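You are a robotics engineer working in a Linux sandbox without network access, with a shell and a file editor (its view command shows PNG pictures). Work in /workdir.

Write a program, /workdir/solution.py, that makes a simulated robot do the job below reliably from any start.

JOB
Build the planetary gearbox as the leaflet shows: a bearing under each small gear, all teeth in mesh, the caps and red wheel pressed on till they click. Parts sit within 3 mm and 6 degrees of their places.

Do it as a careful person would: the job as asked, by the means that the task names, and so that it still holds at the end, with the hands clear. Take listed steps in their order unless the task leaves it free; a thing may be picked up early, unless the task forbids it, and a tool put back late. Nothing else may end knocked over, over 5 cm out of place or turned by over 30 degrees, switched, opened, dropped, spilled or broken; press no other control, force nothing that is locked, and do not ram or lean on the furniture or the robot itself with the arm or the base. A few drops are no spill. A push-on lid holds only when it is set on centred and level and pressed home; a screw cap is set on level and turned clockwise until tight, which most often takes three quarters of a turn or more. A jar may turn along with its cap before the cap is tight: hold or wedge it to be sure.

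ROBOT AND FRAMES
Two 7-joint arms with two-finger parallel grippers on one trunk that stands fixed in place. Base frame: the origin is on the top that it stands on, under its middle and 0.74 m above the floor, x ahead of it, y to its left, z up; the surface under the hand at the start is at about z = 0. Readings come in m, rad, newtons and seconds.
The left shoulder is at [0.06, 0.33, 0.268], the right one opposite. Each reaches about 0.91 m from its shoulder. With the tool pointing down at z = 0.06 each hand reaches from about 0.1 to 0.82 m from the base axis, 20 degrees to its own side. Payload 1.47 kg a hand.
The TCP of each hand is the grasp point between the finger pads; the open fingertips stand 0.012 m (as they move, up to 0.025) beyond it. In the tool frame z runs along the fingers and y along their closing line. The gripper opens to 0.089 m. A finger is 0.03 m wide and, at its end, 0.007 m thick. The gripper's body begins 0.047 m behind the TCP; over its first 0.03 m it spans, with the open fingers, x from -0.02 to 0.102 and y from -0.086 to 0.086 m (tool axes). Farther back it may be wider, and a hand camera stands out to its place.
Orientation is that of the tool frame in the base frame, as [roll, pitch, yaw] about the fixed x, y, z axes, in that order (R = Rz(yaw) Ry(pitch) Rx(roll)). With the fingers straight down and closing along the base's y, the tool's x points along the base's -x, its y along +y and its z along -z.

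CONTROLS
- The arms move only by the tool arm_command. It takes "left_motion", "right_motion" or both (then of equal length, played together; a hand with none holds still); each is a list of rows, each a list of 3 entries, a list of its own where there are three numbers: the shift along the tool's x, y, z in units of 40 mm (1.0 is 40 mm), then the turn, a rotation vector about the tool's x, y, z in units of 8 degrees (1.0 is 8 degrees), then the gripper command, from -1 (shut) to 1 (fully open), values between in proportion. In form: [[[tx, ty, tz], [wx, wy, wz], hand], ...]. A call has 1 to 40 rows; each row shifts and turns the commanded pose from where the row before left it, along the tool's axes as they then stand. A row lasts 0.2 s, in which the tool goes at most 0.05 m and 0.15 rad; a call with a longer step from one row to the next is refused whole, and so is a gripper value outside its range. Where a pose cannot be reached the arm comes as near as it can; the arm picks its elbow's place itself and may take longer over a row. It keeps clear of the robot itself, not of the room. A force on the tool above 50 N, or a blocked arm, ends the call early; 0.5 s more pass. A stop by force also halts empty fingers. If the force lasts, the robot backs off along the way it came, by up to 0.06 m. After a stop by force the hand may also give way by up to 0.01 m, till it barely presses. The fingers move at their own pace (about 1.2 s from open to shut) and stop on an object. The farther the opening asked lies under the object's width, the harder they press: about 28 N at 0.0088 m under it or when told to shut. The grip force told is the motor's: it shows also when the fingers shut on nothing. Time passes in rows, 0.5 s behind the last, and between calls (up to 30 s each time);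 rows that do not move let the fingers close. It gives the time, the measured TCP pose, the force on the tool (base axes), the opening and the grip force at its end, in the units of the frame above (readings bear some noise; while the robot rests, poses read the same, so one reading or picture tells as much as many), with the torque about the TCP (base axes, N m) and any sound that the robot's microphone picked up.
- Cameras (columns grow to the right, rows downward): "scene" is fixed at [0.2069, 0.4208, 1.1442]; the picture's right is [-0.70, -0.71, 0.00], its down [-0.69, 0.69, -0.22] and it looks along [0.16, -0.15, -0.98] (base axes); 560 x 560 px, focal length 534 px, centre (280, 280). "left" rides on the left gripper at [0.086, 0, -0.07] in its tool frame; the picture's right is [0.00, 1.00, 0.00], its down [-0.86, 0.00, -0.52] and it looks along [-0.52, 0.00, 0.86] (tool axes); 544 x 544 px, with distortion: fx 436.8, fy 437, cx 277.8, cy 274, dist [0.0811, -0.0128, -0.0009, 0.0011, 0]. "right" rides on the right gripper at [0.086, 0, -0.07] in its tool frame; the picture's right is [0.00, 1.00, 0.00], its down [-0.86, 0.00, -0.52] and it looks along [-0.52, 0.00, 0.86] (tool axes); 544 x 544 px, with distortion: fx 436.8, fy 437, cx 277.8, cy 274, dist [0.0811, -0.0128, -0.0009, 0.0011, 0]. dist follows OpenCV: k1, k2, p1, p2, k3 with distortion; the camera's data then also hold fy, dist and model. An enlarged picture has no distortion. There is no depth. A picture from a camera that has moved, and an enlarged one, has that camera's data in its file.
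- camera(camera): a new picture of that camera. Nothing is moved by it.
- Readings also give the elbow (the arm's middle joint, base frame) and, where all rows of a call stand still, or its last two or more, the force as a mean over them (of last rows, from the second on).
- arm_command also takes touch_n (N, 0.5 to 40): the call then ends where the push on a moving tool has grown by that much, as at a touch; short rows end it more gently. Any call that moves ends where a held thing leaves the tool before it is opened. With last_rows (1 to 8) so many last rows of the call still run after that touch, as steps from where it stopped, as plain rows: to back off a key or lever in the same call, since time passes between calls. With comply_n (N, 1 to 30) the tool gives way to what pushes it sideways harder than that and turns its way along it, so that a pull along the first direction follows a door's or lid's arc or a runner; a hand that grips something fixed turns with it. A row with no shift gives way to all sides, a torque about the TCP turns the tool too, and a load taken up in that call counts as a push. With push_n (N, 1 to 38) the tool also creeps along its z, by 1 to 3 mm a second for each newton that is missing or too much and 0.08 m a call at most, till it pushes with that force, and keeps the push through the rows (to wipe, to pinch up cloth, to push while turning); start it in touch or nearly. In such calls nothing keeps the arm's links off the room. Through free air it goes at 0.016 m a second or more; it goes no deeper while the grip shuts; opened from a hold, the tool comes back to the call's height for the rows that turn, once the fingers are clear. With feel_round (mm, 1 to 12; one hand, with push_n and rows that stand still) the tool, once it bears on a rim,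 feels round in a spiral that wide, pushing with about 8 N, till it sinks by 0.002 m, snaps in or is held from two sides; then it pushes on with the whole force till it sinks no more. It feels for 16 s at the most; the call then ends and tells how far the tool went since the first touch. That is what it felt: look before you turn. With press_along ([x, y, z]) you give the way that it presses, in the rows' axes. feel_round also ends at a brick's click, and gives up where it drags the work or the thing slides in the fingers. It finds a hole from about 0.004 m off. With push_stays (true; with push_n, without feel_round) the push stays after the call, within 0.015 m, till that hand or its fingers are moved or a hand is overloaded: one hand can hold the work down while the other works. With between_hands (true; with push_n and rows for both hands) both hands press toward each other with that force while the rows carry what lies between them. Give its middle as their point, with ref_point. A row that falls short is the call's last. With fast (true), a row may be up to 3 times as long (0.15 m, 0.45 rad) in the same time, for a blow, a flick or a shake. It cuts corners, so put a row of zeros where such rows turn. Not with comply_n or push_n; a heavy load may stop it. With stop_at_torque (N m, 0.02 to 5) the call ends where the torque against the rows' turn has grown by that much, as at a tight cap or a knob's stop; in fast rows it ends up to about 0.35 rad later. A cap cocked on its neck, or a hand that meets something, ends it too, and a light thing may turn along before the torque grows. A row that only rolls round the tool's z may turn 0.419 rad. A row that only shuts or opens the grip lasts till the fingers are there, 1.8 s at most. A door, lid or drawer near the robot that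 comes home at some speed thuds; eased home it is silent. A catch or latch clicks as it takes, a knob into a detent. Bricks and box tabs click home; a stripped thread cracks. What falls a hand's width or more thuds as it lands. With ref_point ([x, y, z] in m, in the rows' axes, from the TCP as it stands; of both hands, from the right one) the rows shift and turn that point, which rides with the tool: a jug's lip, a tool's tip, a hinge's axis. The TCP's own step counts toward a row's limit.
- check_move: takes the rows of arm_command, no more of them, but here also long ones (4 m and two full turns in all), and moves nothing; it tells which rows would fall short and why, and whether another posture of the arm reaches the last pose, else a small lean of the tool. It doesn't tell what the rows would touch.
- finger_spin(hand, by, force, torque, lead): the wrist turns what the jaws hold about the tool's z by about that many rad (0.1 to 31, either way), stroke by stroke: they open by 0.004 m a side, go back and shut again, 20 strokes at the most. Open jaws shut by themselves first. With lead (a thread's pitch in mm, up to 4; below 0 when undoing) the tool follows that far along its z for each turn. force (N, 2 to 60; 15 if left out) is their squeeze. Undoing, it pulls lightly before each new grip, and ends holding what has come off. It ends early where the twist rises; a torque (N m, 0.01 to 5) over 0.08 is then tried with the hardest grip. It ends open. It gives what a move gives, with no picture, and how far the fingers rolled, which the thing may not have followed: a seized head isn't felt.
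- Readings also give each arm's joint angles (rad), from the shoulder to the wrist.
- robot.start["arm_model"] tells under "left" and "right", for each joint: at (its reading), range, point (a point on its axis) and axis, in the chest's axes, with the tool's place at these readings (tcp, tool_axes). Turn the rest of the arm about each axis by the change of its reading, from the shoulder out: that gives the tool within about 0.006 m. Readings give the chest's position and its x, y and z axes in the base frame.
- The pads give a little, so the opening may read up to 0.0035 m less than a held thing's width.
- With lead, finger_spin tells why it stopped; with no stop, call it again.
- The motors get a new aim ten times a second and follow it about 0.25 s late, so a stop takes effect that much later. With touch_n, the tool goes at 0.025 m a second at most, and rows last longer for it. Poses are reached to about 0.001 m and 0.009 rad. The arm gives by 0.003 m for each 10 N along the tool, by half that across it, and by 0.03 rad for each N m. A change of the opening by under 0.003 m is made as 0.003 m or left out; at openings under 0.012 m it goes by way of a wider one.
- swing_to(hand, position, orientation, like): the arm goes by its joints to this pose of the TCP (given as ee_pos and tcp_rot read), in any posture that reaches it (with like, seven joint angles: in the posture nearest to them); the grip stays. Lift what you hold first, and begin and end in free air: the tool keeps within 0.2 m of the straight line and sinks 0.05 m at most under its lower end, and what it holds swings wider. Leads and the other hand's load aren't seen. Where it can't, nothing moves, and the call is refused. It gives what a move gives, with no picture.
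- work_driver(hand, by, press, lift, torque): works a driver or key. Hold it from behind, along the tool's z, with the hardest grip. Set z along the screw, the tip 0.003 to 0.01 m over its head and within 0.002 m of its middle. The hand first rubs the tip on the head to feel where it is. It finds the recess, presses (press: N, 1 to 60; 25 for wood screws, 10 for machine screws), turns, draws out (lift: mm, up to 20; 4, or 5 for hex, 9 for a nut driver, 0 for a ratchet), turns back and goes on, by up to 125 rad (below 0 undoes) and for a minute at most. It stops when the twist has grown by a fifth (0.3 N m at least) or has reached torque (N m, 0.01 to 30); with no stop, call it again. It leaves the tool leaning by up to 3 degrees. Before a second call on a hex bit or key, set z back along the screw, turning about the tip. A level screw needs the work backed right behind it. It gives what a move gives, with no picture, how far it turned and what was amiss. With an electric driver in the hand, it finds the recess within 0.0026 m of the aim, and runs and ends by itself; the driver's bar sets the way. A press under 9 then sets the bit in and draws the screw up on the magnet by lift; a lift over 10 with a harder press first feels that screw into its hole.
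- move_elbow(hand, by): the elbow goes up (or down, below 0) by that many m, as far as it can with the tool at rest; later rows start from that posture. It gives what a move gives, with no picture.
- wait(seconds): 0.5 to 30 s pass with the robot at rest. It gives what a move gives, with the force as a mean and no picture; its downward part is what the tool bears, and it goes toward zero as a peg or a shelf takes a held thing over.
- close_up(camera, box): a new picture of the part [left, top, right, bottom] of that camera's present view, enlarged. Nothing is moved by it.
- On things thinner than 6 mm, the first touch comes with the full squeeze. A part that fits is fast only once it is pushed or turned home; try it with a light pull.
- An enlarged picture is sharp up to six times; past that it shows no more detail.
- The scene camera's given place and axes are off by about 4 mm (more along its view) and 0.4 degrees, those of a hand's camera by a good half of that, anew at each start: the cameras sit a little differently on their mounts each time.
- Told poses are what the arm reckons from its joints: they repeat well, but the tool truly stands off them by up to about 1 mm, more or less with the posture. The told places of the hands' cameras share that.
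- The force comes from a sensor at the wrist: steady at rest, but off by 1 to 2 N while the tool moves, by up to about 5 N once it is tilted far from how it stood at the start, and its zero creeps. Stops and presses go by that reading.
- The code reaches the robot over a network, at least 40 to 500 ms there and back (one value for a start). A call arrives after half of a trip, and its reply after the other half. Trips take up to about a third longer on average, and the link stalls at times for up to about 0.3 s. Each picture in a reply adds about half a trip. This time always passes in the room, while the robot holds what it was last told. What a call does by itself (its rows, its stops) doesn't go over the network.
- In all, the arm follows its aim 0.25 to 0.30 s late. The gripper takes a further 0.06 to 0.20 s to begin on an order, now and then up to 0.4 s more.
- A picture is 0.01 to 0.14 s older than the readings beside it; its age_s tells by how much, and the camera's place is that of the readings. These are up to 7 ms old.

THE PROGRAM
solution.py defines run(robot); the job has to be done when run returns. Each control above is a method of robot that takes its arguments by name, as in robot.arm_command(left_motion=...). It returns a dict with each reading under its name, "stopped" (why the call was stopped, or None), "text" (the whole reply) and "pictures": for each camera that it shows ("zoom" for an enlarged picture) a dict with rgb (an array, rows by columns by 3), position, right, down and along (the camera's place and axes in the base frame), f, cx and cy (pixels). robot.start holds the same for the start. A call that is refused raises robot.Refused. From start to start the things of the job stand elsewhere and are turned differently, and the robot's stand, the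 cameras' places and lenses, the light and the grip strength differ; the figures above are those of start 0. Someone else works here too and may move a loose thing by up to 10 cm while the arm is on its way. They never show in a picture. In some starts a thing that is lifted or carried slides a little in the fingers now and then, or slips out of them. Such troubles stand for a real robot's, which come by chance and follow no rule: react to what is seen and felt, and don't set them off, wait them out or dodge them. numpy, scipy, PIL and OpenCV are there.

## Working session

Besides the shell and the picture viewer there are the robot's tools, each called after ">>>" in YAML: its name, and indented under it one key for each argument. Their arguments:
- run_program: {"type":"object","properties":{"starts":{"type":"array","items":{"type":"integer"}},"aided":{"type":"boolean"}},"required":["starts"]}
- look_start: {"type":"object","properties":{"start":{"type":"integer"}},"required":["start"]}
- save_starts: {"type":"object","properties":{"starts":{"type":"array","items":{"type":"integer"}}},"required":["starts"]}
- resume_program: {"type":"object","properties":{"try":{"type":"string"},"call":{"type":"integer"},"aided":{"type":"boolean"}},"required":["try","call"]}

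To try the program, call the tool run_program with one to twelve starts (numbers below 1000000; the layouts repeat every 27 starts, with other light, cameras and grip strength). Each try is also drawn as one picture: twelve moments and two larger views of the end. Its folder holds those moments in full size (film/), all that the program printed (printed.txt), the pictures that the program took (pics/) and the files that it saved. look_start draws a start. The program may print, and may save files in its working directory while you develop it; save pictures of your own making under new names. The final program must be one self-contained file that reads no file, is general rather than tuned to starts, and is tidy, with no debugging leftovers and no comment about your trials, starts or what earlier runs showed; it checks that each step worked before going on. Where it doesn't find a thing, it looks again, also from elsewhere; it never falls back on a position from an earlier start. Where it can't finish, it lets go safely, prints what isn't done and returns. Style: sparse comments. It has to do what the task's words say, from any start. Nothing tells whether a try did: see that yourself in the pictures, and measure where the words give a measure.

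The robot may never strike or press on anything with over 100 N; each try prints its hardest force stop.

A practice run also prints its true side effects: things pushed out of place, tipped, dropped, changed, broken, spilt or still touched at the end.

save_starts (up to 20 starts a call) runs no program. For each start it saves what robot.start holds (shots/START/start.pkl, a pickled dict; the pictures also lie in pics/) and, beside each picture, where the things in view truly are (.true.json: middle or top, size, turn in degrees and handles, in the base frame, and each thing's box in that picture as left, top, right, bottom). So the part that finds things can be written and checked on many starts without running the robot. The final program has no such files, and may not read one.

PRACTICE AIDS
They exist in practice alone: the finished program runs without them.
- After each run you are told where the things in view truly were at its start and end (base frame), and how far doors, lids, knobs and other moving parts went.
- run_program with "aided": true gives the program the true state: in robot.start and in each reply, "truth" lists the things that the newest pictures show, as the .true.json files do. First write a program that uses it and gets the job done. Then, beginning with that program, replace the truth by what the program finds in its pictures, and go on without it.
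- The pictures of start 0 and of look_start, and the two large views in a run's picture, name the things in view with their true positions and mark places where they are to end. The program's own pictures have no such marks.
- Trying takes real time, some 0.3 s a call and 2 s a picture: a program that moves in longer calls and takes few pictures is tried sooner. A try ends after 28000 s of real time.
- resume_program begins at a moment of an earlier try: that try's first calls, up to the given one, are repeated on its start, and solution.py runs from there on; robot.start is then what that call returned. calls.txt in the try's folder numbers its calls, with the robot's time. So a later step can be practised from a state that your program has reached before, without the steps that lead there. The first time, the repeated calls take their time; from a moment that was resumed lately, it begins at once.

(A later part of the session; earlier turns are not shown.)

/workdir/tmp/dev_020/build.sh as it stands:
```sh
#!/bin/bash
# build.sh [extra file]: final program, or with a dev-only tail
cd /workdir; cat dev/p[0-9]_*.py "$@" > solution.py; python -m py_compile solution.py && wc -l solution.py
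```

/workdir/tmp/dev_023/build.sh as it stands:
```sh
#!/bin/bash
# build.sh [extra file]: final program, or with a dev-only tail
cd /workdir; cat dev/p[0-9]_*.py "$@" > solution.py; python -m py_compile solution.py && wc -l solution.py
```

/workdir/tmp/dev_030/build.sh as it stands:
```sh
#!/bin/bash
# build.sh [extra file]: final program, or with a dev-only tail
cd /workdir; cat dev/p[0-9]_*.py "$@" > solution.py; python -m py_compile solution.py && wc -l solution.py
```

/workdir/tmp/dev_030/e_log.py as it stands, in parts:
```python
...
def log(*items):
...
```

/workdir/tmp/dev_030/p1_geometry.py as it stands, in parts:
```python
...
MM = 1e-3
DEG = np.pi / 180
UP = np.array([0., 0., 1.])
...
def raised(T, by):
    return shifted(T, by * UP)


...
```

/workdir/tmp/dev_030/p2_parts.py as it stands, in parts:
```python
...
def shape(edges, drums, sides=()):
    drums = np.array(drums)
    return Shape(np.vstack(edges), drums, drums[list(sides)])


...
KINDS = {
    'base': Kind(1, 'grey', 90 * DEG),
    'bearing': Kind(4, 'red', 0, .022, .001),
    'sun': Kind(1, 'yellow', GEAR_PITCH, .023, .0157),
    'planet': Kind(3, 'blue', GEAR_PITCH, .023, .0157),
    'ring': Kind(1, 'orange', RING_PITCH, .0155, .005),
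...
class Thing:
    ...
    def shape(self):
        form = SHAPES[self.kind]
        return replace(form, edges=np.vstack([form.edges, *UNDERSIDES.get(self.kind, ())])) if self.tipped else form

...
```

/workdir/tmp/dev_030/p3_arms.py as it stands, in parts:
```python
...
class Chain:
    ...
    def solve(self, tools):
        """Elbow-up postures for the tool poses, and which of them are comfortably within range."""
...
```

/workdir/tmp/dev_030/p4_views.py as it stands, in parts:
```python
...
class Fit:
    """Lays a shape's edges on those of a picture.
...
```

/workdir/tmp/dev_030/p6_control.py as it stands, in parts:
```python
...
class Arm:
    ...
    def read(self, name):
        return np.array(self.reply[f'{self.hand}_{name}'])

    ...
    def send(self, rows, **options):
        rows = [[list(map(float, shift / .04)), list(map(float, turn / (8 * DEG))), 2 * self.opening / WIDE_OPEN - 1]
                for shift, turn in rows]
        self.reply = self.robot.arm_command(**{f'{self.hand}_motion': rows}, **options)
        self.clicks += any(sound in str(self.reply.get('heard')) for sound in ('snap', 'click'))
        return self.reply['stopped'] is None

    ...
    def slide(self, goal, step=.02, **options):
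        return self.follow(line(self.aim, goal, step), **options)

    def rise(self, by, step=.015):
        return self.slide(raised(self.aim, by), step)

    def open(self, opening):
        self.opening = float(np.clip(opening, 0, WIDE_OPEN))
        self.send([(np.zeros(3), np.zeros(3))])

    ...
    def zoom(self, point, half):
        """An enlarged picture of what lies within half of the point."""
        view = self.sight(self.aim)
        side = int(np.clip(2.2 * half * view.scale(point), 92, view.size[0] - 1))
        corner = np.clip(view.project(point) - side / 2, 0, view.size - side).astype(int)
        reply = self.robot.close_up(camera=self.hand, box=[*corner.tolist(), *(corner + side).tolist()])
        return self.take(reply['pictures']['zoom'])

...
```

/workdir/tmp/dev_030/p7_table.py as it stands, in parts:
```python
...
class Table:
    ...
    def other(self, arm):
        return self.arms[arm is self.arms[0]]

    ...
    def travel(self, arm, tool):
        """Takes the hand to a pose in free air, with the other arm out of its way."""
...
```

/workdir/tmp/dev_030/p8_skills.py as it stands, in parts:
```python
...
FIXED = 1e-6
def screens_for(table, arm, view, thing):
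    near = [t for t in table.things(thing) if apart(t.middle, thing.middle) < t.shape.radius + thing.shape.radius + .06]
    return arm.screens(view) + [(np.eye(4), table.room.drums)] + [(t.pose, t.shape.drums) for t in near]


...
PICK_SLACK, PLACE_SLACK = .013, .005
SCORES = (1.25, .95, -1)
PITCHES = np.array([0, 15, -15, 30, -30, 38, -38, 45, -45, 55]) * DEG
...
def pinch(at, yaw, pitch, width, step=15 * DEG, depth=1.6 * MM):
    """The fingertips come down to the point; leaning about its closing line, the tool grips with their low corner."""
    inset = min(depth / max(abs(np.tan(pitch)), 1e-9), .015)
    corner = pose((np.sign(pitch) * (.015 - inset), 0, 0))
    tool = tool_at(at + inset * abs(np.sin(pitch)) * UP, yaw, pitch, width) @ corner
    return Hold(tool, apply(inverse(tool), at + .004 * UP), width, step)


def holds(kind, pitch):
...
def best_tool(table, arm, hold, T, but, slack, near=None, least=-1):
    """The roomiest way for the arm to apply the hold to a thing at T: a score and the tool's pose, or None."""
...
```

>>> run_program:
  starts: [7000,7003,7005,7007,7009,7012,7014,7016,7019,7021,7023,7025]

```text
start 7000: the program ran to its end; ended at 923 s after 487 calls; force stops 0; side effects: none; picture: runs/031_start7000/film.png
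truly, at the start (base frame, m): gearbox base middle [0.347, 0.204, 0.03], turned -120.0 degrees; ball bearing middle [0.578, 0.256, 0.016], turned -134.0 degrees; ball bearing middle [0.55, 0.228, 0.016], turned -134.0 degrees; ball bearing middle [0.522, 0.199, 0.016], turned -134.0 degrees; ball bearing middle [0.494, 0.171, 0.016], turned -134.0 degrees; sun gear middle [0.627, 0.339, 0.025], turned -141.0 degrees; planet gear middle [0.694, 0.417, 0.013], turned 28.0 degrees; planet gear middle [0.556, 0.58, 0.013], turned 165.0 degrees; planet gear middle [0.748, 0.294, 0.013], turned -67.0 degrees; ring gear middle [0.431, 0.402, 0.008], turned 20.0 degrees; spacer middle [-0.025, 0.167, 0.015], turned -17.0 degrees; spacer middle [0.073, 0.066, 0.015], turned -78.0 degrees; spacer middle [0.206, -0.139, 0.015], turned -71.0 degrees; spacer middle [0.349, -0.149, 0.015], turned -123.0 degrees; cover frame middle [0.24, 0.057, 0.014], turned -135.0 degrees; locking cap middle [0.105, 0.018, 0.008], turned 165.0 degrees
truly, at the end (base frame, m): gearbox base middle [0.347, 0.205, 0.03], turned -120.0 degrees; sun gear middle [0.348, 0.206, 0.039], turned -179.0 degrees; planet gear middle [0.379, 0.188, 0.027], turned -16.0 degrees; planet gear middle [0.317, 0.187, 0.027], turned 167.0 degrees; planet gear middle [0.348, 0.241, 0.027], turned -165.0 degrees; ring gear middle [0.348, 0.205, 0.02], turned -50.0 degrees; spacer middle [0.266, 0.183, 0.027], turned 56.0 degrees; spacer middle [0.326, 0.287, 0.027], turned -82.0 degrees; spacer middle [0.37, 0.124, 0.027], turned 154.0 degrees; spacer middle [0.43, 0.228, 0.027], turned 176.0 degrees; cover frame middle [0.348, 0.205, 0.045], turned -120.0 degrees; locking cap middle [0.325, 0.287, 0.059],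 turned -13.0 degrees; locking cap middle [0.429, 0.227, 0.058], turned 7.0 degrees; locking cap middle [0.266, 0.183, 0.058], turned -48.0 degrees; locking cap middle [0.37, 0.123, 0.058], turned -23.0 degrees; drive wheel middle [0.348, 0.206, 0.061], turned 161.0 degrees
The gearbox is built.

start 7003: the program ran to its end; ended at 837 s after 441 calls; force stops 0; side effects: none; picture: runs/031_start7003/film.png
truly, at the start (base frame, m): gearbox base middle [0.239, 0.15, 0.03], turned -87.0 degrees; ball bearing middle [0.432, 0.367, 0.016], turned -99.0 degrees; ball bearing middle [0.425, 0.328, 0.016], turned -99.0 degrees; ball bearing middle [0.419, 0.288, 0.016], turned -99.0 degrees; ball bearing middle [0.413, 0.249, 0.016], turned -99.0 degrees; sun gear middle [0.416, 0.623, 0.025], turned -95.0 degrees; planet gear middle [0.107, 0.419, 0.013], turned -101.0 degrees; planet gear middle [0.461, 0.484, 0.013], turned -30.0 degrees; planet gear middle [0.093, 0.551, 0.013], turned 50.0 degrees; ring gear middle [0.276, 0.363, 0.008], turned 164.0 degrees; spacer middle [0.438, 0.115, 0.015], turned -143.0 degrees; spacer middle [0.225, -0.083, 0.015], turned -76.0 degrees; spacer middle [0.332, -0.269, 0.015], turned -40.0 degrees; spacer middle [0.201, -0.285, 0.015], turned -75.0 degrees; cover frame middle [0.358, -0.054, 0.014], turned -103.0 degrees; locking cap middle [0.532, -0.228, 0.008], turned -26.0 degrees
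truly, at the end (base frame, m): gearbox base middle [0.239, 0.15, 0.03], turned -87.0 degrees; ball bearing middle [0.223, 0.118, 0.018], turned 172.0 degrees; sun gear middle [0.239, 0.15, 0.039], turned -178.0 degrees; planet gear middle [0.223, 0.118, 0.027], turned 50.0 degrees; planet gear middle [0.275, 0.152, 0.027], turned -43.0 degrees; planet gear middle [0.22, 0.18, 0.027], turned -72.0 degrees; ring gear middle [0.24, 0.149, 0.02], turned 123.0 degrees; spacer middle [0.302, 0.093, 0.027], turned -125.0 degrees; spacer middle [0.176, 0.207, 0.027], turned -177.0 degrees; spacer middle [0.182, 0.087, 0.027], turned -26.0 degrees; cover frame middle [0.239, 0.151, 0.045], turned -87.0 degrees; locking cap middle [0.182, 0.087, 0.058], turned -8.0 degrees; locking cap middle [0.176, 0.207, 0.058], turned 172.0 degrees; locking cap middle [0.302, 0.093, 0.058], turned 18.0 degrees; locking cap middle [0.296, 0.213, 0.058], turned 16.0 degrees; drive wheel middle [0.239, 0.15, 0.061], turned 134.0 degrees
The gearbox is built.

start 7005: the program ran to its end; ended at 966 s after 464 calls; force stops 0; side effects: none; picture: runs/031_start7005/film.png
truly, at the start (base frame, m): gearbox base middle [0.322, 0.178, 0.03], turned -135.0 degrees; ball bearing middle [0.536, 0.198, 0.016], turned -143.0 degrees; ball bearing middle [0.504, 0.175, 0.016], turned -143.0 degrees; ball bearing middle [0.472, 0.151, 0.016], turned -143.0 degrees; ball bearing middle [0.44, 0.127, 0.016], turned -143.0 degrees; sun gear middle [0.577, 0.416, 0.025], turned 88.0 degrees; planet gear middle [0.486, 0.522, 0.013], turned 162.0 degrees; planet gear middle [0.24, 0.301, 0.013], turned -1.0 degrees; planet gear middle [0.557, 0.286, 0.013], turned -45.0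 degrees; ring gear middle [0.413, 0.373, 0.008], turned -163.0 degrees; spacer middle [0.12, 0.211, 0.015], turned 27.0 degrees; spacer middle [0.359, 0.016, 0.015], turned -13.0 degrees; spacer middle [0.117, -0.062, 0.015], turned -71.0 degrees; cover frame middle [0.145, 0.093, 0.013], turned 49.0 degrees; locking cap middle [0.191, -0.153, 0.008], turned -53.0 degrees; locking cap middle [0.081, -0.089, 0.008], turned -22.0 degrees
truly, at the end (base frame, m): gearbox base middle [0.323, 0.179, 0.03], turned -136.0 degrees; sun gear middle [0.323, 0.179, 0.039], turned 43.0 degrees; planet gear middle [0.333, 0.213, 0.027], turned 0.0 degrees; planet gear middle [0.288, 0.17, 0.027], turned -29.0 degrees; planet gear middle [0.348, 0.152, 0.027], turned -92.0 degrees; ring gear middle [0.323, 0.178, 0.02], turned -176.0 degrees; spacer middle [0.238, 0.18, 0.027], turned -72.0 degrees; spacer middle [0.321, 0.094, 0.027], turned 119.0 degrees; spacer middle [0.408, 0.177, 0.027], turned -58.0 degrees; spacer middle [0.324, 0.263, 0.027], turned 164.0 degrees; cover frame middle [0.323, 0.179, 0.045], turned 44.0 degrees; locking cap middle [0.324, 0.264, 0.058], turned -39.0 degrees; locking cap middle [0.238, 0.18, 0.058], turned -8.0 degrees; locking cap middle [0.408, 0.178, 0.058], turned 14.0 degrees; locking cap middle [0.322, 0.094, 0.058], turned 8.0 degrees; drive wheel middle [0.323, 0.179, 0.061], turned 116.0 degrees
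The gearbox is built.

start 7007: the program ran to its end; ended at 911 s after 435 calls; force stops 0; side effects: none; picture: runs/031_start7007/film.png
truly, at the start (base frame, m): gearbox base middle [0.371, 0.177, 0.03], turned -139.0 degrees; ball bearing middle [0.641, 0.337, 0.016], turned -147.0 degrees; ball bearing middle [0.608, 0.315, 0.016], turned -147.0 degrees; ball bearing middle [0.574, 0.293, 0.016], turned -147.0 degrees; ball bearing middle [0.541, 0.271, 0.016], turned -147.0 degrees; sun gear middle [0.518, 0.138, 0.025], turned 26.0 degrees; planet gear middle [0.554, 0.386, 0.013], turned 7.0 degrees; planet gear middle [0.232, 0.316, 0.013], turned -171.0 degrees; planet gear middle [0.678, 0.513, 0.013], turned 74.0 degrees; ring gear middle [0.452, 0.486, 0.008], turned 89.0 degrees; spacer middle [0.202, 0.266, 0.015], turned 77.0 degrees; spacer middle [0.24, -0.122, 0.015], turned -42.0 degrees; spacer middle [0.181, -0.192, 0.015], turned -92.0 degrees; cover frame middle [0.238, 0.044, 0.014], turned -144.0 degrees; locking cap middle [0.187, -0.071, 0.008], turned -38.0 degrees; locking cap middle [0.039, -0.119, 0.008], turned -71.0 degrees
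truly, at the end (base frame, m): gearbox base middle [0.373, 0.177, 0.03], turned -139.0 degrees; sun gear middle [0.373, 0.177, 0.039], turned 41.0 degrees; planet gear middle [0.396, 0.15, 0.027], turned -64.0 degrees; planet gear middle [0.338, 0.17, 0.027], turned 176.0 degrees; planet gear middle [0.384, 0.211, 0.027], turned 116.0 degrees; ring gear middle [0.373, 0.177, 0.02], turned 51.0 degrees; spacer middle [0.288, 0.183, 0.027], turned -115.0 degrees; spacer middle [0.457, 0.172, 0.027], turned 90.0 degrees; spacer middle [0.378, 0.261, 0.027], turned 64.0 degrees; spacer middle [0.367, 0.093, 0.027], turned -26.0 degrees; cover frame middle [0.373, 0.177, 0.045], turned -49.0 degrees; locking cap middle [0.378, 0.262, 0.058], turned -28.0 degrees; locking cap middle [0.288, 0.182, 0.058], turned 0.0 degrees; locking cap middle [0.457, 0.172, 0.058], turned 89.0 degrees; locking cap middle [0.367, 0.092, 0.058], turned 177.0 degrees; drive wheel middle [0.373, 0.177, 0.061], turned -23.0 degrees
The gearbox is built.

start 7009: the program ran to its end; ended at 854 s after 450 calls; force stops 0; side effects: none; picture: runs/031_start7009/film.png
truly, at the start (base frame, m): gearbox base middle [0.307, 0.04, 0.03], turned -90.0 degrees; ball bearing middle [0.441, 0.334, 0.016], turned -104.0 degrees; ball bearing middle [0.431, 0.296, 0.016], turned -104.0 degrees; ball bearing middle [0.421, 0.257, 0.016], turned -104.0 degrees; ball bearing middle [0.411, 0.218, 0.016], turned -104.0 degrees; sun gear middle [0.452, 0.443, 0.025], turned -53.0 degrees; planet gear middle [0.18, 0.4, 0.013], turned 34.0 degrees; planet gear middle [0.338, 0.233, 0.013], turned -18.0 degrees; planet gear middle [0.33, 0.348, 0.013], turned 25.0 degrees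; ring gear middle [0.216, 0.205, 0.008], turned -91.0 degrees; spacer middle [0.153, -0.273, 0.015], turned 69.0 degrees; spacer middle [0.422, -0.313, 0.015], turned -11.0 degrees; spacer middle [0.489, -0.358, 0.015], turned 19.0 degrees; spacer middle [0.122, 0.071, 0.015], turned -162.0 degrees; cover frame middle [0.284, -0.14, 0.014], turned -80.0 degrees; locking cap middle [0.44, -0.156, 0.008], turned -23.0 degrees
truly, at the end (base frame, m): gearbox base middle [0.309, 0.04, 0.03], turned -91.0 degrees; sun gear middle [0.309, 0.04, 0.039], turned -121.0 degrees; planet gear middle [0.291, 0.01, 0.027], turned 134.0 degrees; planet gear middle [0.345, 0.04, 0.027], turned -17.0 degrees; planet gear middle [0.292, 0.071, 0.027], turned -46.0 degrees; ring gear middle [0.31, 0.041, 0.02], turned -131.0 degrees; spacer middle [0.248, -0.019, 0.027], turned -172.0 degrees; spacer middle [0.368, -0.021, 0.027], turned 122.0 degrees; spacer middle [0.369, 0.099, 0.027], turned 66.0 degrees; spacer middle [0.25, 0.101, 0.027], turned 137.0 degrees; cover frame middle [0.309, 0.04, 0.045], turned -1.0 degrees; locking cap middle [0.25, 0.101, 0.058], turned -24.0 degrees; locking cap middle [0.248, -0.019, 0.058], turned -70.0 degrees; locking cap middle [0.37, 0.099, 0.058], turned -112.0 degrees; drive wheel middle [0.309, 0.04, 0.061], turned 100.0 degrees; bearing holder middle [0.427, 0.276, 0.009], turned -104.0 degrees
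The gearbox is built.

start 7012: the program ran to its end; ended at 855 s after 435 calls; force stops 0; side effects: none; picture: runs/031_start7012/film.png
truly, at the start (base frame, m): gearbox base middle [0.287, 0.061, 0.03], turned 0.0 degrees; ball bearing middle [0.395, 0.3, 0.016], turned -90.0 degrees; ball bearing middle [0.395, 0.26, 0.016], turned -90.0 degrees; ball bearing middle [0.395, 0.22, 0.016], turned -90.0 degrees; ball bearing middle [0.395, 0.18, 0.016], turned -90.0 degrees; sun gear middle [0.527, 0.407, 0.025], turned -71.0 degrees; planet gear middle [0.333, 0.402, 0.013], turned 99.0 degrees; planet gear middle [0.406, 0.394, 0.013], turned -4.0 degrees; planet gear middle [0.258, 0.419, 0.013], turned 34.0 degrees; ring gear middle [0.217, 0.264, 0.008], turned -83.0 degrees; spacer middle [0.195, -0.36, 0.015], turned -137.0 degrees; spacer middle [0.111, -0.087, 0.015], turned -164.0 degrees; spacer middle [0.429, -0.283, 0.015], turned 147.0 degrees; spacer middle [0.429, -0.018, 0.015], turned -53.0 degrees; cover frame middle [0.307, -0.142, 0.012], turned -21.0 degrees; locking cap middle [0.472, -0.268, 0.008], turned -87.0 degrees
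truly, at the end (base frame, m): gearbox base middle [0.287, 0.061, 0.03], turned 0.0 degrees; sun gear middle [0.287, 0.061, 0.039], turned -90.0 degrees; planet gear middle [0.256, 0.042, 0.027], turned -75.0 degrees; planet gear middle [0.287, 0.097, 0.027], turned -105.0 degrees; planet gear middle [0.318, 0.043, 0.027], turned -47.0 degrees; ring gear middle [0.287, 0.06, 0.02], turned -70.0 degrees; spacer middle [0.347, 0.001, 0.027], turned 175.0 degrees; spacer middle [0.227, 0.001, 0.027], turned 154.0 degrees; spacer middle [0.227, 0.121, 0.027], turned -78.0 degrees; spacer middle [0.347, 0.121, 0.027], turned -54.0 degrees; cover frame middle [0.287, 0.061, 0.045], turned -90.0 degrees; locking cap middle [0.347, 0.001, 0.058], turned 17.0 degrees; locking cap middle [0.227, 0.001, 0.058], turned -82.0 degrees; locking cap middle [0.227, 0.121, 0.058], turned -157.0 degrees; locking cap middle [0.347, 0.121, 0.058], turned 120.0 degrees; drive wheel middle [0.287, 0.061, 0.061], turned -11.0 degrees
The gearbox is built.

start 7014: the program ran to its end; ended at 880 s after 434 calls; force stops 0; side effects: none; picture: runs/031_start7014/film.png
truly, at the start (base frame, m): gearbox base middle [0.378, 0.188, 0.03], turned -135.0 degrees; ball bearing middle [0.633, 0.322, 0.016], turned -118.0 degrees; ball bearing middle [0.614, 0.287, 0.016], turned -118.0 degrees; ball bearing middle [0.596, 0.252, 0.016], turned -118.0 degrees; ball bearing middle [0.577, 0.216, 0.016], turned -118.0 degrees; sun gear middle [0.484, 0.109, 0.025], turned 77.0 degrees; planet gear middle [0.772, 0.447, 0.013], turned 122.0 degrees; planet gear middle [0.423, 0.356, 0.013], turned 117.0 degrees; planet gear middle [0.58, 0.573, 0.013], turned 54.0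 degrees; ring gear middle [0.56, 0.415, 0.008], turned 54.0 degrees; spacer middle [0.41, 0.047, 0.015], turned 80.0 degrees; spacer middle [0.217, -0.105, 0.015], turned -65.0 degrees; spacer middle [0.38, -0.004, 0.015], turned -105.0 degrees; spacer middle [0.326, -0.23, 0.015], turned -90.0 degrees; cover frame middle [0.255, 0.03, 0.014], turned -141.0 degrees; locking cap middle [0.146, -0.054, 0.008], turned 46.0 degrees
truly, at the end (base frame, m): gearbox base middle [0.378, 0.189, 0.03], turned -136.0 degrees; sun gear middle [0.379, 0.19, 0.039], turned 76.0 degrees; planet gear middle [0.344, 0.18, 0.027], turned 89.0 degrees; planet gear middle [0.404, 0.164, 0.027], turned 58.0 degrees; planet gear middle [0.388, 0.224, 0.027], turned 88.0 degrees; ring gear middle [0.379, 0.189, 0.02], turned 84.0 degrees; spacer middle [0.379, 0.274, 0.027], turned -35.0 degrees; spacer middle [0.377, 0.104, 0.027], turned -61.0 degrees; spacer middle [0.293, 0.191, 0.027], turned -163.0 degrees; cover frame middle [0.378, 0.19, 0.045], turned -136.0 degrees; locking cap middle [0.463, 0.188, 0.058], turned 46.0 degrees; locking cap middle [0.379, 0.274, 0.058], turned 52.0 degrees; locking cap middle [0.377, 0.104, 0.058], turned 28.0 degrees; locking cap middle [0.293, 0.19, 0.058], turned 104.0 degrees; drive wheel middle [0.379, 0.19, 0.061], turned 108.0 degrees; leaflet middle [0.585, -0.067, 0.133], turned -136.0 degrees
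The gearbox is built.

start 7016: the program ran to its end; ended at 1147 s after 577 calls; force stops 0; side effects: none; picture: runs/031_start7016/film.png
truly, at the start (base frame, m): gearbox base middle [0.382, 0.099, 0.03], turned 11.0 degrees; ball bearing middle [0.522, -0.151, 0.016], turned 141.0 degrees; ball bearing middle [0.491, -0.126, 0.016], turned 141.0 degrees; ball bearing middle [0.459, -0.101, 0.016], turned 141.0 degrees; ball bearing middle [0.428, -0.076, 0.016], turned 141.0 degrees; sun gear middle [0.598, -0.097, 0.025], turned -152.0 degrees; planet gear middle [0.596, 0.284, 0.013], turned -36.0 degrees; planet gear middle [0.739, 0.095, 0.013], turned -124.0 degrees; planet gear middle [0.707, -0.074, 0.013], turned -80.0 degrees; ring gear middle [0.561, 0.065, 0.008], turned 99.0 degrees; spacer middle [0.067, -0.137, 0.015], turned 11.0 degrees; spacer middle [0.054, -0.206, 0.015], turned 103.0 degrees; spacer middle [-0.038, 0.092, 0.015], turned 38.0 degrees; cover frame middle [0.197, 0.013, 0.014], turned -177.0 degrees; locking cap middle [0.186, -0.097, 0.008], turned -149.0 degrees; locking cap middle [0.08, 0.015, 0.008], turned 115.0 degrees
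truly, at the end (base frame, m): gearbox base middle [0.383, 0.098, 0.03], turned 11.0 degrees; sun gear middle [0.383, 0.098, 0.039], turned -141.0 degrees; planet gear middle [0.376, 0.133, 0.027], turned 58.0 degrees; planet gear middle [0.418, 0.086, 0.027], turned -152.0 degrees; planet gear middle [0.356, 0.074, 0.027], turned -62.0 degrees; ring gear middle [0.384, 0.097, 0.02], turned 72.0 degrees; spacer middle [0.431, 0.169, 0.027], turned 28.0 degrees; spacer middle [0.336, 0.027, 0.027], turned -24.0 degrees; cover frame middle [0.384, 0.098, 0.045], turned 101.0 degrees; locking cap middle [0.454, 0.051, 0.058], turned 50.0 degrees; locking cap middle [0.43, 0.169, 0.058], turned -108.0 degrees; locking cap middle [0.336, 0.028, 0.058], turned 33.0 degrees; drive wheel middle [0.383, 0.098, 0.061], turned -103.0 degrees; leaflet middle [0.375, -0.321, 0.133], turned -172.0 degrees; cover rest middle [0.197, 0.012, 0.005], turned -177.0 degrees; bearing holder middle [0.475, -0.114, 0.009], turned 141.0 degrees
The gearbox is built.

start 7019: the program ran to its end; ended at 1109 s after 556 calls; force stops 0; side effects: none; picture: runs/031_start7019/film.png
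truly, at the start (base frame, m): gearbox base middle [0.304, 0.203, 0.03], turned -128.0 degrees; ball bearing middle [0.576, 0.323, 0.016], turned -126.0 degrees; ball bearing middle [0.552, 0.291, 0.016], turned -126.0 degrees; ball bearing middle [0.529, 0.258, 0.016], turned -126.0 degrees; ball bearing middle [0.506, 0.226, 0.016], turned -126.0 degrees; sun gear middle [0.504, 0.616, 0.025], turned -155.0 degrees; planet gear middle [0.276, 0.486, 0.013], turned 95.0 degrees; planet gear middle [0.644, 0.28, 0.013], turned -127.0 degrees; planet gear middle [0.65, 0.379, 0.013], turned -158.0 degrees; ring gear middle [0.393, 0.357, 0.008], turned -130.0 degrees; spacer middle [0.112, 0.211, 0.015], turned -124.0 degrees; spacer middle [0.255, -0.072, 0.015], turned -76.0 degrees; spacer middle [0.394, 0.126, 0.015], turned -115.0 degrees; cover frame middle [0.17, 0.057, 0.014], turned -135.0 degrees; locking cap middle [0.182, 0.301, 0.008], turned -103.0 degrees; locking cap middle [0.167, -0.097, 0.008], turned 158.0 degrees
truly, at the end (base frame, m): gearbox base middle [0.305, 0.203, 0.03], turned -128.0 degrees; sun gear middle [0.305, 0.202, 0.039], turned 141.0 degrees; planet gear middle [0.333, 0.18, 0.027], turned 8.0 degrees; planet gear middle [0.272, 0.189, 0.027], turned -82.0 degrees; planet gear middle [0.31, 0.238, 0.027], turned -84.0 degrees; ring gear middle [0.306, 0.202, 0.02], turned 112.0 degrees; spacer middle [0.221, 0.193, 0.027], turned -87.0 degrees; spacer middle [0.295, 0.287, 0.027], turned -165.0 degrees; spacer middle [0.389, 0.213, 0.027], turned -124.0 degrees; spacer middle [0.315, 0.119, 0.027], turned -78.0 degrees; cover frame middle [0.305, 0.202, 0.045], turned -38.0 degrees; locking cap middle [0.295, 0.287,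 0.058], turned 69.0 degrees; locking cap middle [0.389, 0.212, 0.058], turned -135.0 degrees; locking cap middle [0.22, 0.193, 0.058], turned -179.0 degrees; locking cap middle [0.314, 0.118, 0.058], turned -162.0 degrees; drive wheel middle [0.305, 0.202, 0.061], turned -102.0 degrees
The gearbox is built.

start 7021: the program ran to its end; ended at 1010 s after 497 calls; force stops 0; side effects: none; picture: runs/031_start7021/film.png
truly, at the start (base frame, m): gearbox base middle [0.258, 0.246, 0.03], turned -83.0 degrees; ball bearing middle [0.467, 0.418, 0.016], turned -101.0 degrees; ball bearing middle [0.459, 0.378, 0.016], turned -101.0 degrees; ball bearing middle [0.452, 0.339, 0.016], turned -101.0 degrees; ball bearing middle [0.444, 0.3, 0.016], turned -101.0 degrees; sun gear middle [0.359, 0.39, 0.025], turned 102.0 degrees; planet gear middle [0.396, 0.578, 0.013], turned 18.0 degrees; planet gear middle [0.157, 0.563, 0.013], turned -92.0 degrees; planet gear middle [0.105, 0.649, 0.013], turned -141.0 degrees; ring gear middle [0.2, 0.435, 0.008], turned -108.0 degrees; spacer middle [0.376, 0.193, 0.015], turned 125.0 degrees; spacer middle [0.094, -0.01, 0.015], turned 64.0 degrees; spacer middle [0.398, 0.064, 0.015], turned 74.0 degrees; spacer middle [0.366, 0.115, 0.015], turned 13.0 degrees; cover frame middle [0.224, 0.052, 0.014], turned -79.0 degrees; locking cap middle [0.358, -0.089, 0.008], turned -65.0 degrees
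truly, at the end (base frame, m): gearbox base middle [0.26, 0.246, 0.03], turned -82.0 degrees; sun gear middle [0.26, 0.246, 0.039], turned 66.0 degrees; planet gear middle [0.238, 0.275, 0.027], turned -37.0 degrees; planet gear middle [0.296, 0.251, 0.027], turned -156.0 degrees; planet gear middle [0.246, 0.213, 0.027], turned 23.0 degrees; ring gear middle [0.259, 0.246, 0.02], turned -152.0 degrees; spacer middle [0.208, 0.179, 0.027], turned -151.0 degrees; spacer middle [0.192, 0.298, 0.027], turned 19.0 degrees; spacer middle [0.311, 0.314, 0.027], turned -85.0 degrees; cover frame middle [0.26, 0.246, 0.045], turned -172.0 degrees; locking cap middle [0.311, 0.314, 0.058], turned -43.0 degrees; locking cap middle [0.192, 0.298, 0.058], turned 117.0 degrees; locking cap middle [0.208, 0.179, 0.058], turned 126.0 degrees; locking cap middle [0.327, 0.195, 0.058], turned -97.0 degrees; drive wheel middle [0.26, 0.246, 0.061], turned -130.0 degrees; cover rest middle [0.224, 0.052, 0.005], turned -79.0 degrees
The gearbox is built.

start 7023: the program ran to its end; ended at 831 s after 446 calls; force stops 0; side effects: none; picture: runs/031_start7023/film.png
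truly, at the start (base frame, m): gearbox base middle [0.287, 0.134, 0.03], turned -84.0 degrees; ball bearing middle [0.348, 0.417, 0.016], turned -64.0 degrees; ball bearing middle [0.365, 0.381, 0.016], turned -64.0 degrees; ball bearing middle [0.383, 0.345, 0.016], turned -64.0 degrees; ball bearing middle [0.4, 0.309, 0.016], turned -64.0 degrees; sun gear middle [0.245, 0.423, 0.025], turned 23.0 degrees; planet gear middle [0.261, 0.335, 0.013], turned 49.0 degrees; planet gear middle [0.161, 0.243, 0.013], turned -80.0 degrees; planet gear middle [0.208, 0.593, 0.013], turned -44.0 degrees; ring gear middle [0.118, 0.481, 0.008], turned -89.0 degrees; spacer middle [0.41, 0.054, 0.015], turned -61.0 degrees; spacer middle [0.22, -0.289, 0.015], turned -114.0 degrees; spacer middle [0.318, -0.24, 0.015], turned -143.0 degrees; spacer middle [0.254, -0.236, 0.015], turned -53.0 degrees; cover frame middle [0.156, -0.112, 0.01], turned 174.0 degrees; locking cap middle [0.459, -0.088, 0.008], turned 64.0 degrees
truly, at the end (base frame, m): gearbox base middle [0.288, 0.134, 0.03], turned -84.0 degrees; sun gear middle [0.288, 0.133, 0.039], turned 36.0 degrees; planet gear middle [0.324, 0.138, 0.027], turned -8.0 degrees; planet gear middle [0.274, 0.101, 0.027], turned -129.0 degrees; planet gear middle [0.266, 0.163, 0.027], turned -160.0 degrees; ring gear middle [0.288, 0.133, 0.02], turned 116.0 degrees; spacer middle [0.354, 0.08, 0.027], turned -57.0 degrees; spacer middle [0.235, 0.067, 0.027], turned 118.0 degrees; spacer middle [0.341, 0.2, 0.027], turned -107.0 degrees; spacer middle [0.222, 0.187, 0.027], turned -121.0 degrees; cover frame middle [0.288, 0.133, 0.045], turned -84.0 degrees; locking cap middle [0.221, 0.187, 0.058], turned 69.0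 degrees; locking cap middle [0.234, 0.068, 0.058], turned 36.0 degrees; locking cap middle [0.341, 0.2, 0.058], turned -126.0 degrees; locking cap middle [0.354, 0.081, 0.058], turned 167.0 degrees; drive wheel middle [0.288, 0.133, 0.061], turned 145.0 degrees
The gearbox is built.

start 7025: the program ran to its end; ended at 1319 s after 613 calls; force stops 0; side effects: none; picture: runs/031_start7025/film.png
truly, at the start (base frame, m): gearbox base middle [0.159, 0.106, 0.03], turned -98.0 degrees; ball bearing middle [0.38, 0.263, 0.016], turned -76.0 degrees; ball bearing middle [0.39, 0.224, 0.016], turned -76.0 degrees; ball bearing middle [0.4, 0.186, 0.016], turned -76.0 degrees; ball bearing middle [0.41, 0.147, 0.016], turned -76.0 degrees; sun gear middle [0.167, 0.517, 0.025], turned 166.0 degrees; planet gear middle [0.394, 0.524, 0.013], turned -148.0 degrees; planet gear middle [0.225, 0.427, 0.013], turned -8.0 degrees; planet gear middle [0.371, 0.361, 0.013], turned -56.0 degrees; ring gear middle [0.249, 0.286, 0.008], turned -168.0 degrees; spacer middle [0.36, -0.318, 0.015], turned 72.0 degrees; spacer middle [0.338, -0.237, 0.015], turned 102.0 degrees; spacer middle [0.373, -0.401, 0.015], turned 17.0 degrees; spacer middle [0.496, -0.262, 0.015], turned 61.0 degrees; cover frame middle [0.146, -0.129, 0.009], turned 77.0 degrees; locking cap middle [0.178, -0.303, 0.008], turned -74.0 degrees
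truly, at the end (base frame, m): gearbox base middle [0.159, 0.106, 0.03], turned -98.0 degrees; sun gear middle [0.159, 0.106, 0.039], turned 53.0 degrees; planet gear middle [0.145, 0.139, 0.027], turned 37.0 degrees; planet gear middle [0.137, 0.077, 0.027], turned 157.0 degrees; planet gear middle [0.194, 0.101, 0.027], turned -84.0 degrees; ring gear middle [0.159, 0.105, 0.02], turned -168.0 degrees; spacer middle [0.226, 0.158, 0.027], turned 106.0 degrees; spacer middle [0.091, 0.055, 0.027], turned 83.0 degrees; spacer middle [0.107, 0.174, 0.027], turned 20.0 degrees; cover frame middle [0.159, 0.105, 0.045], turned 82.0 degrees; locking cap middle [0.107, 0.173, 0.058], turned 173.0 degrees; locking cap middle [0.091, 0.055, 0.058], turned 54.0 degrees; locking cap middle [0.21, 0.038, 0.058], turned 164.0 degrees; locking cap middle [0.226, 0.157, 0.058], turned 163.0 degrees; drive wheel middle [0.159, 0.106, 0.061], turned 123.0 degrees; cover rest middle [0.28, -0.09, 0.005], turned -90.0 degrees
The gearbox is built.
```

```bash
cd /workdir; cp solution.py tmp/final_031.py; ls runs/031_start7000/pics | tail -40 | tr '\n' ' '; echo; sed -n '345,490p' runs/031_start7000/calls.txt | awk '{printf "%s:%s:%s  ", $1,$2,substr($4,1,5)} END{print ""}'; head -3 runs/031_start7000/calls.txt; grep -ho "pressed.*\] [A-Za-z]*" runs/02*/log.txt | awk '{print $NF}' | sort | uniq -c
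```

```text
415_zoom.json 415_zoom.png 424_left.json 424_left.png 439_right.json 439_right.png 440_zoom.json 440_zoom.png 446_right.json 446_right.png 448_zoom.json 448_zoom.png 453_zoom.json 453_zoom.png 468_left.json 468_left.png 469_zoom.json 469_zoom.png 479_left.json 479_left.png 487_left.json 487_left.png 488_zoom.json 488_zoom.png 496_left.json 496_left.png 498_zoom.json 498_zoom.png 502_zoom.json 502_zoom.png 519_right.json 519_right.png 520_zoom.json 520_zoom.png 526_right.json 526_right.png 528_zoom.json 528_zoom.png 532_zoom.json 532_zoom.png 
345:649.2:arm_c  346:652.0:arm_c  347:653.4:arm_c  348:656.0:arm_c  349:659.2:swing  350:659.3:camer  351:662.5:arm_c  352:662.5:close  353:666.8:arm_c  354:668.0:arm_c  355:670.2:arm_c  356:670.3:close  357:671.7:arm_c  358:673.0:arm_c  359:674.2:arm_c  360:680.1:arm_c  361:681.1:arm_c  362:682.1:arm_c  363:685.7:arm_c  364:688.7:swing  365:690.8:swing  366:692.9:swing  367:692.9:camer  368:693.1:close  369:695.3:arm_c  370:698.1:arm_c  371:699.5:arm_c  372:702.3:arm_c  373:707.0:swing  374:709.1:swing  375:711.2:swing  376:711.3:camer  377:713.4:arm_c  378:716.6:arm_c  379:717.4:arm_c  380:718.7:arm_c  381:721.5:arm_c  382:723.2:arm_c  383:725.3:swing  384:727.3:swing  385:729.3:swing  386:731.9:swing  387:734.6:swing  388:736.8:swing  389:738.8:swing  390:738.8:camer  391:739.1:close  392:741.0:arm_c  393:743.8:arm_c  394:745.2:arm_c  395:747.9:arm_c  396:750.1:swing  397:750.1:camer  398:753.3:arm_c  399:753.3:close  400:757.5:arm_c  401:758.7:arm_c  402:760.9:arm_c  403:761.0:close  404:762.4:arm_c  405:763.6:arm_c  406:764.9:arm_c  407:770.7:arm_c  408:771.7:arm_c  409:772.8:arm_c  410:775.0:arm_c  411:780.7:swing  412:784.3:swing  413:787.1:swing  414:789.1:swing  415:791.3:swing  416:792.8:swing  417:794.2:swing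  418:794.2:camer  419:794.5:close  420:796.4:arm_c  421:799.2:arm_c  422:800.6:arm_c  423:803.4:arm_c  424:806.3:swing  425:808.4:swing  426:810.2:swing  427:814.1:swing  428:814.2:camer  429:816.1:arm_c  430:820.1:arm_c  431:820.9:arm_c  432:822.1:arm_c  433:824.8:arm_c  434:825.8:arm_c  435:827.6:swing  436:827.6:camer  437:827.9:close  438:830.0:arm_c  439:832.8:arm_c  440:834.2:arm_c  441:836.9:arm_c  442:841.7:swing  443:844.4:swing  444:844.4:camer  445:847.5:arm_c  446:847.6:close  447:851.6:arm_c  448:852.8:arm_c  449:855.1:arm_c  450:855.2:close  451:856.6:arm_c  452:857.8:arm_c  453:859.0:arm_c  454:863.5:arm_c  455:864.5:arm_c  456:865.3:arm_c  457:871.1:arm_c  458:872.1:arm_c  459:873.1:arm_c  460:875.0:arm_c  461:876.8:swing  462:879.4:swing  463:881.1:swing  464:883.7:swing  465:886.0:swing  466:886.1:camer  467:886.3:close  468:888.4:arm_c  469:891.4:arm_c  470:892.8:arm_c  471:895.4:arm_c  472:897.7:swing  473:897.8:camer  474:901.8:arm_c  475:901.8:close  476:906.2:arm_c  477:907.2:arm_c  478:909.4:arm_c  479:909.5:close  480:911.3:arm_c  481:912.9:arm_c  482:914.3:arm_c  483:920.0:arm_c  484:921.0:arm_c  485:922.0:arm_c  486:923.2:swing  
1 12.2 s swing_to
2 13.8 s swing_to
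3 13.9 s camera
    142 None
    219 snap
```

View /workdir/runs/031_start7000/film.png

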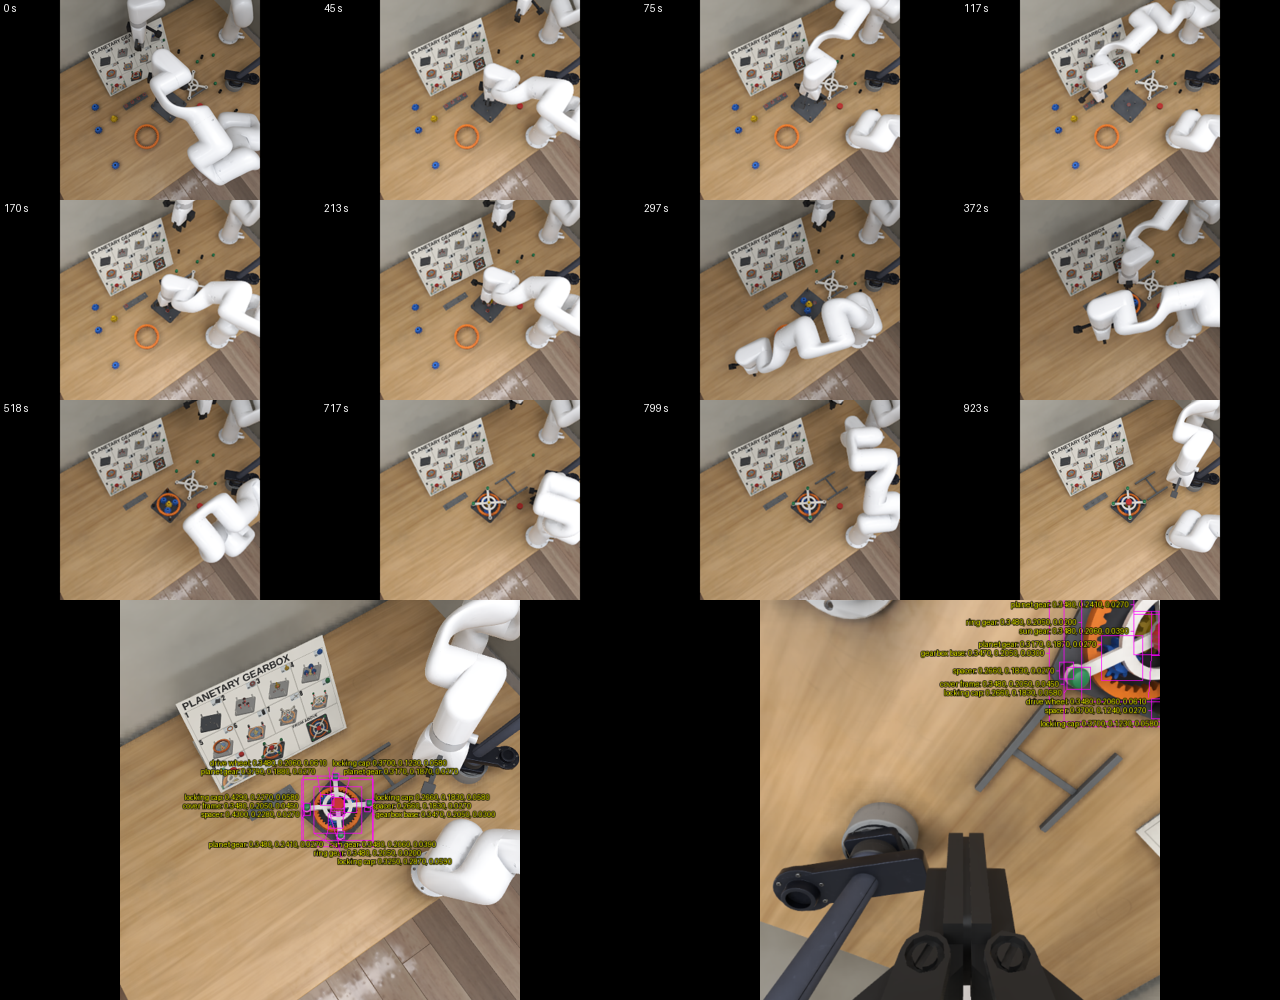

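```bash
cd /workdir; cat dev/e_press.py; sed -n '/^class Fit/,/^# ------/p' solution.py | head -120
```

```text
STEPS = [s for s in STEPS if s.kind == 'cap'] + [STEPS[0], STEPS[4], STEPS[-1]]
_n = [0]


def press(table, arm, part):
    pitch, depth = [(0, 1.6), (15, 1.6), (15, .2), (30, .4), (0, 1.6), (0, 1.6), (0, 1.6), (0, 1.6)][min(_n[0], 7)]
    _n[0] += 1
    for least, sign, arm in itertools.product(SCORES, (-1, 1), (arm, table.other(arm))):
        hold = pinch(part.shape.height * UP, 0, sign * pitch * DEG, 0., depth=depth * MM)
        if found := best_tool(table, arm, hold, part.pose, part, 0., None, least):
            break
    else:
        raise Trouble('no room')
    tool, clicks = found[1], table.clicks()
    table.travel(arm, raised(tool, .04))
    arm.slide(raised(tool, .025), .01)
    arm.open(0)
    out = []
    for n in (10, 15, 20, 26, 32, 38, 0, 0):
        arm.slide(raised(tool, .006), .005)
        if not arm.slide(raised(tool, -.02), .001, **({'touch_n': n} if n else {})):
            arm.aim = arm.tool
        d = flat(0, 0, 0, yaw_of(tool))[:3, :3].T @ (arm.tool - tool)[:3, 3] / MM * (sign, 1, 1)
        out.append(f'{n}:{d[0]:.1f},{d[1]:.1f},{d[2]:.1f}')
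        arm.rise(.006, .004)
        if table.clicks() > clicks:
            break
    log('PRESS', part.kind, sign * pitch, depth, table.clicks() > clicks, *out[-4:])
    arm.rise(.04)
    arm.clicks += 1
class Fit:
    """Lays a shape's edges on those of a picture.

    spread: how far the pose may be off, as shifts along and turns about the columns of axes.
    """

    def __init__(self, view, form, guess, spread, screens=(), axes=np.eye(3), pivot=None):
        self.view, self.form, self.guess, self.screens, self.axes = view, form, guess, screens, axes
        self.spread = np.array(spread, float)
        self.pivot = apply(guess, form.height / 2 * UP) if pivot is None else pivot
        self.scale = view.scale(self.pivot)
        self.tones = view.tones(.8)
        self.light = cv2.GaussianBlur((view.rgb.astype(np.float32) / 255) ** 2.2, (0, 0), .8)
        self.noise = max(np.median(norm(np.diff(self.tones, axis=1))), .012)

    def pose(self, change):
        return shifted(turned(self.guess, self.axes @ change[3:], self.pivot), self.axes @ change[:3])

    def slopes(self, edges, change):
        at, normal = edge_pixels(self.view, edges, self.pose(change))
        moved = [self.view.project(apply(self.pose(change + d), edges[:, :3])) for d in 1e-5 * np.eye(6)]
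        return at, normal, (np.stack(moved, -1) - at[..., None]) / 1e-5

    def search(self, shifts, turns, step, keep):
        """The best few of a grid of shifts and turns."""
        blur = max(.5 * step * self.scale, 1.)
        tones = self.view.tones(blur)
        gx, gy = (cv2.Sobel(tones, cv2.CV_32F, *d) * blur / 8 for d in ((1, 0), (0, 1)))
        tensor = np.stack([(gx * gx).sum(-1), 2 * (gx * gy).sum(-1), (gy * gy).sum(-1)], -1)
        found = []
        for turn in turns:
            change = np.r_[0, 0, 0, turn]
            edges = visible_edges(self.view, self.form, self.pose(change), self.screens)
            if len(edges) < 12:
                continue
            at, n, slope = self.slopes(edges[np.random.default_rng(0).permutation(len(edges))[:260]], change)
            t = self.view.lookup(tensor, at + np.einsum('pij,sj->spi', slope[..., :3], shifts))
            across = (t * np.c_[n[:, 0] ** 2, n[:, 0] * n[:, 1], n[:, 1] ** 2]).sum(-1)
            total = t[..., 0] + t[..., 2]
            score = ((2 * across - total).clip(0) / (total + 1e-9) * np.sqrt(total) / (np.sqrt(total) + .25)).mean(1)
            found += [(score[i], np.r_[shifts[i], turn]) for i in np.argsort(-score)[:30]]
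        best = []
        for _, change in sorted(found, key=lambda f: -f[0]):
            reach = np.r_[1, 1, 1, [self.form.radius] * 3]
            if len(best) < keep and all(norm((change - other) * reach) > 1.9 * step for other in best):
                best.append(change)
        return best

    def nearest_edges(self, at, normal, width):
        """For each point the offset of the likeliest edge, and a weight. Blur shifts no edge in linear light."""
        offsets = span(max(2.5 * width, 4), .5)
        where = (at[:, None] + offsets[:, None] * normal[:, None]).astype(np.float32)
        profiles = (cv2.remap(image, where[..., 0], where[..., 1], cv2.INTER_CUBIC, borderMode=cv2.BORDER_REPLICATE)
                    for image in (self.light, self.tones))
        rise, contrast = (norm(p[:, 2:] - p[:, :-2]) for p in profiles)
        before, mid, after, contrast = rise[:, :-2], rise[:, 1:-1], rise[:, 2:], contrast[:, 1:-1] ** 2
        place = offsets[2:-2] + .25 * (after - before) / np.maximum(2 * mid - before - after, 1e-9)
        worth = np.where((mid >= before) & (mid > after), contrast / (contrast + (3.5 * self.noise) ** 2), 0)
        worth = worth * np.exp(-.5 * (place / width) ** 2)
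        rows, best = np.arange(len(at)), worth.argmax(1)
        return np.clip(place[rows, best], -3 * width, 3 * width), worth[rows, best]

    def refine(self, change, width):
        """The nearest good pose, with the share of its edges that the picture bears out."""
        for i, w in enumerate(np.r_[np.geomspace(max(width * self.scale, 1.3), 1.3, 9), 1.3, 1.3, 1.3]):
            if i % 4 == 0:
                edges = visible_edges(self.view, self.form, self.pose(change), self.screens)
                if len(edges) < 12:
                    return 0., change
            at, normal, slope = self.slopes(edges, change)
            offset, weight = self.nearest_edges(at, normal, w)
            J = np.einsum('pij,pi->pj', slope, normal)
            trust = weight * min(1., 60 / len(edges)) / (.6 * w) ** 2
            stiffness = np.diag(self.spread ** -2.)
            weighted = J.T * trust
            change = change + np.linalg.solve(weighted @ J + stiffness, weighted @ offset - stiffness @ change)
        return weight.mean(), change

    def solve(self, reach=(0, 0, 0), turns=((0, 0, 0),), step=.6 * MM, keep=3):
        starts = self.search(grid(*(span(r, step) for r in reach)), turns, step, keep)
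        quality, change = max((self.refine(change, .5 * step) for change in [np.zeros(6), *starts]), key=lambda t: t[0])
        return self.pose(change), quality


def yaws(half, step):
    return span(half, step)[:, None] * UP


# ---------------------------------------------------------------- finding things in wide pictures
```

```bash
cd /workdir; cat > dev/e_latch.py <<'E'

STEPS = [s for s in STEPS if s.kind == 'cap'] + [STEPS[0], STEPS[4], STEPS[-1]]
_n = [0]


def press(table, arm, part):
    _n[0] += 1
    choices = itertools.product(SCORES, PITCHES, ((arm, arm.aim), (arm, None), (table.other(arm), None)))
    for least, pitch, (arm, near) in choices:
        hold = pinch(part.shape.height * UP, 0, pitch, 0., depth=.3 * MM)
        if found := best_tool(table, arm, hold, part.pose, part, 0., near, least):
            break
    tool, clicks = found[1], table.clicks()
    table.travel(arm, raised(tool, .04))
    arm.slide(raised(tool, .03), .01)
    arm.open(0)

    def height():
        arm.slide(raised(tool, .03), .01)
        arm.send([(np.zeros(3), np.zeros(3))] * 2)
        view = arm.zoom(part.middle, part.size + .008)
        T, q = Fit(view, part.shape, part.pose, (.0001, .0001, .004, .01, .01, FIXED), screens_for(table, arm, view, part)).solve((0, 0, .003), keep=3)
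        truth = [t for t in arm.reply.get('truth') or [] ]
        return f'{(T - part.pose)[2, 3] / MM:.2f}'

    def push(n):
        arm.slide(raised(tool, .006), .005)
        if not arm.slide(raised(tool, -.02), .001, touch_n=n):
            arm.aim = arm.tool
        z, f = (arm.tool - tool)[2, 3] / MM, arm.read('wrist_force')[2]
        now = table.clicks()
        arm.rise(.006, .004)
        return f'{n}N z{z:.1f} f{f:.0f}' + (' snap' if now > clicks else ' late' if table.clicks() > clicks else '')

    out = ['h0', height()]
    for n in range(10, 41, 2):
        text = push(n)
        if table.clicks() > clicks:
            out += [text, 'h1', height()]
            break
    clicks = table.clicks()
    if _n[0] % 2:
        grip = best_tool(table, arm, holds(part.kind, 0)[0], part.pose, part, PLACE_SLACK, arm.aim)
        if grip:
            arm.open(KINDS[part.kind].width + .008)
            arm.slide(raised(grip[1], .03), .01)
            arm.slide(raised(grip[1], .003), .004)
            arm.open(0)
            z0, f0 = arm.tool[2, 3], arm.read('wrist_force')[2]
            arm.slide(raised(arm.aim, .005), .0003, touch_n=3)
            out += [f'pull dz{(arm.tool[2, 3] - z0) / MM:.1f} df{arm.read("wrist_force")[2] - f0:.1f} {arm.reply.get("heard")} stopped={bool(arm.reply["stopped"])}']
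            arm.open(KINDS[part.kind].width + .008)
            arm.slide(raised(grip[1], .04), .01)
            arm.open(0)
            out += ['hp', height()]
    out += [push(38), 'h2', height()]
    log('LATCH', part.kind, pitch / DEG, *out)
    arm.rise(.04)
E
dev/build.sh dev/e_log.py dev/e_latch.py
```

```text
2309 solution.py
```

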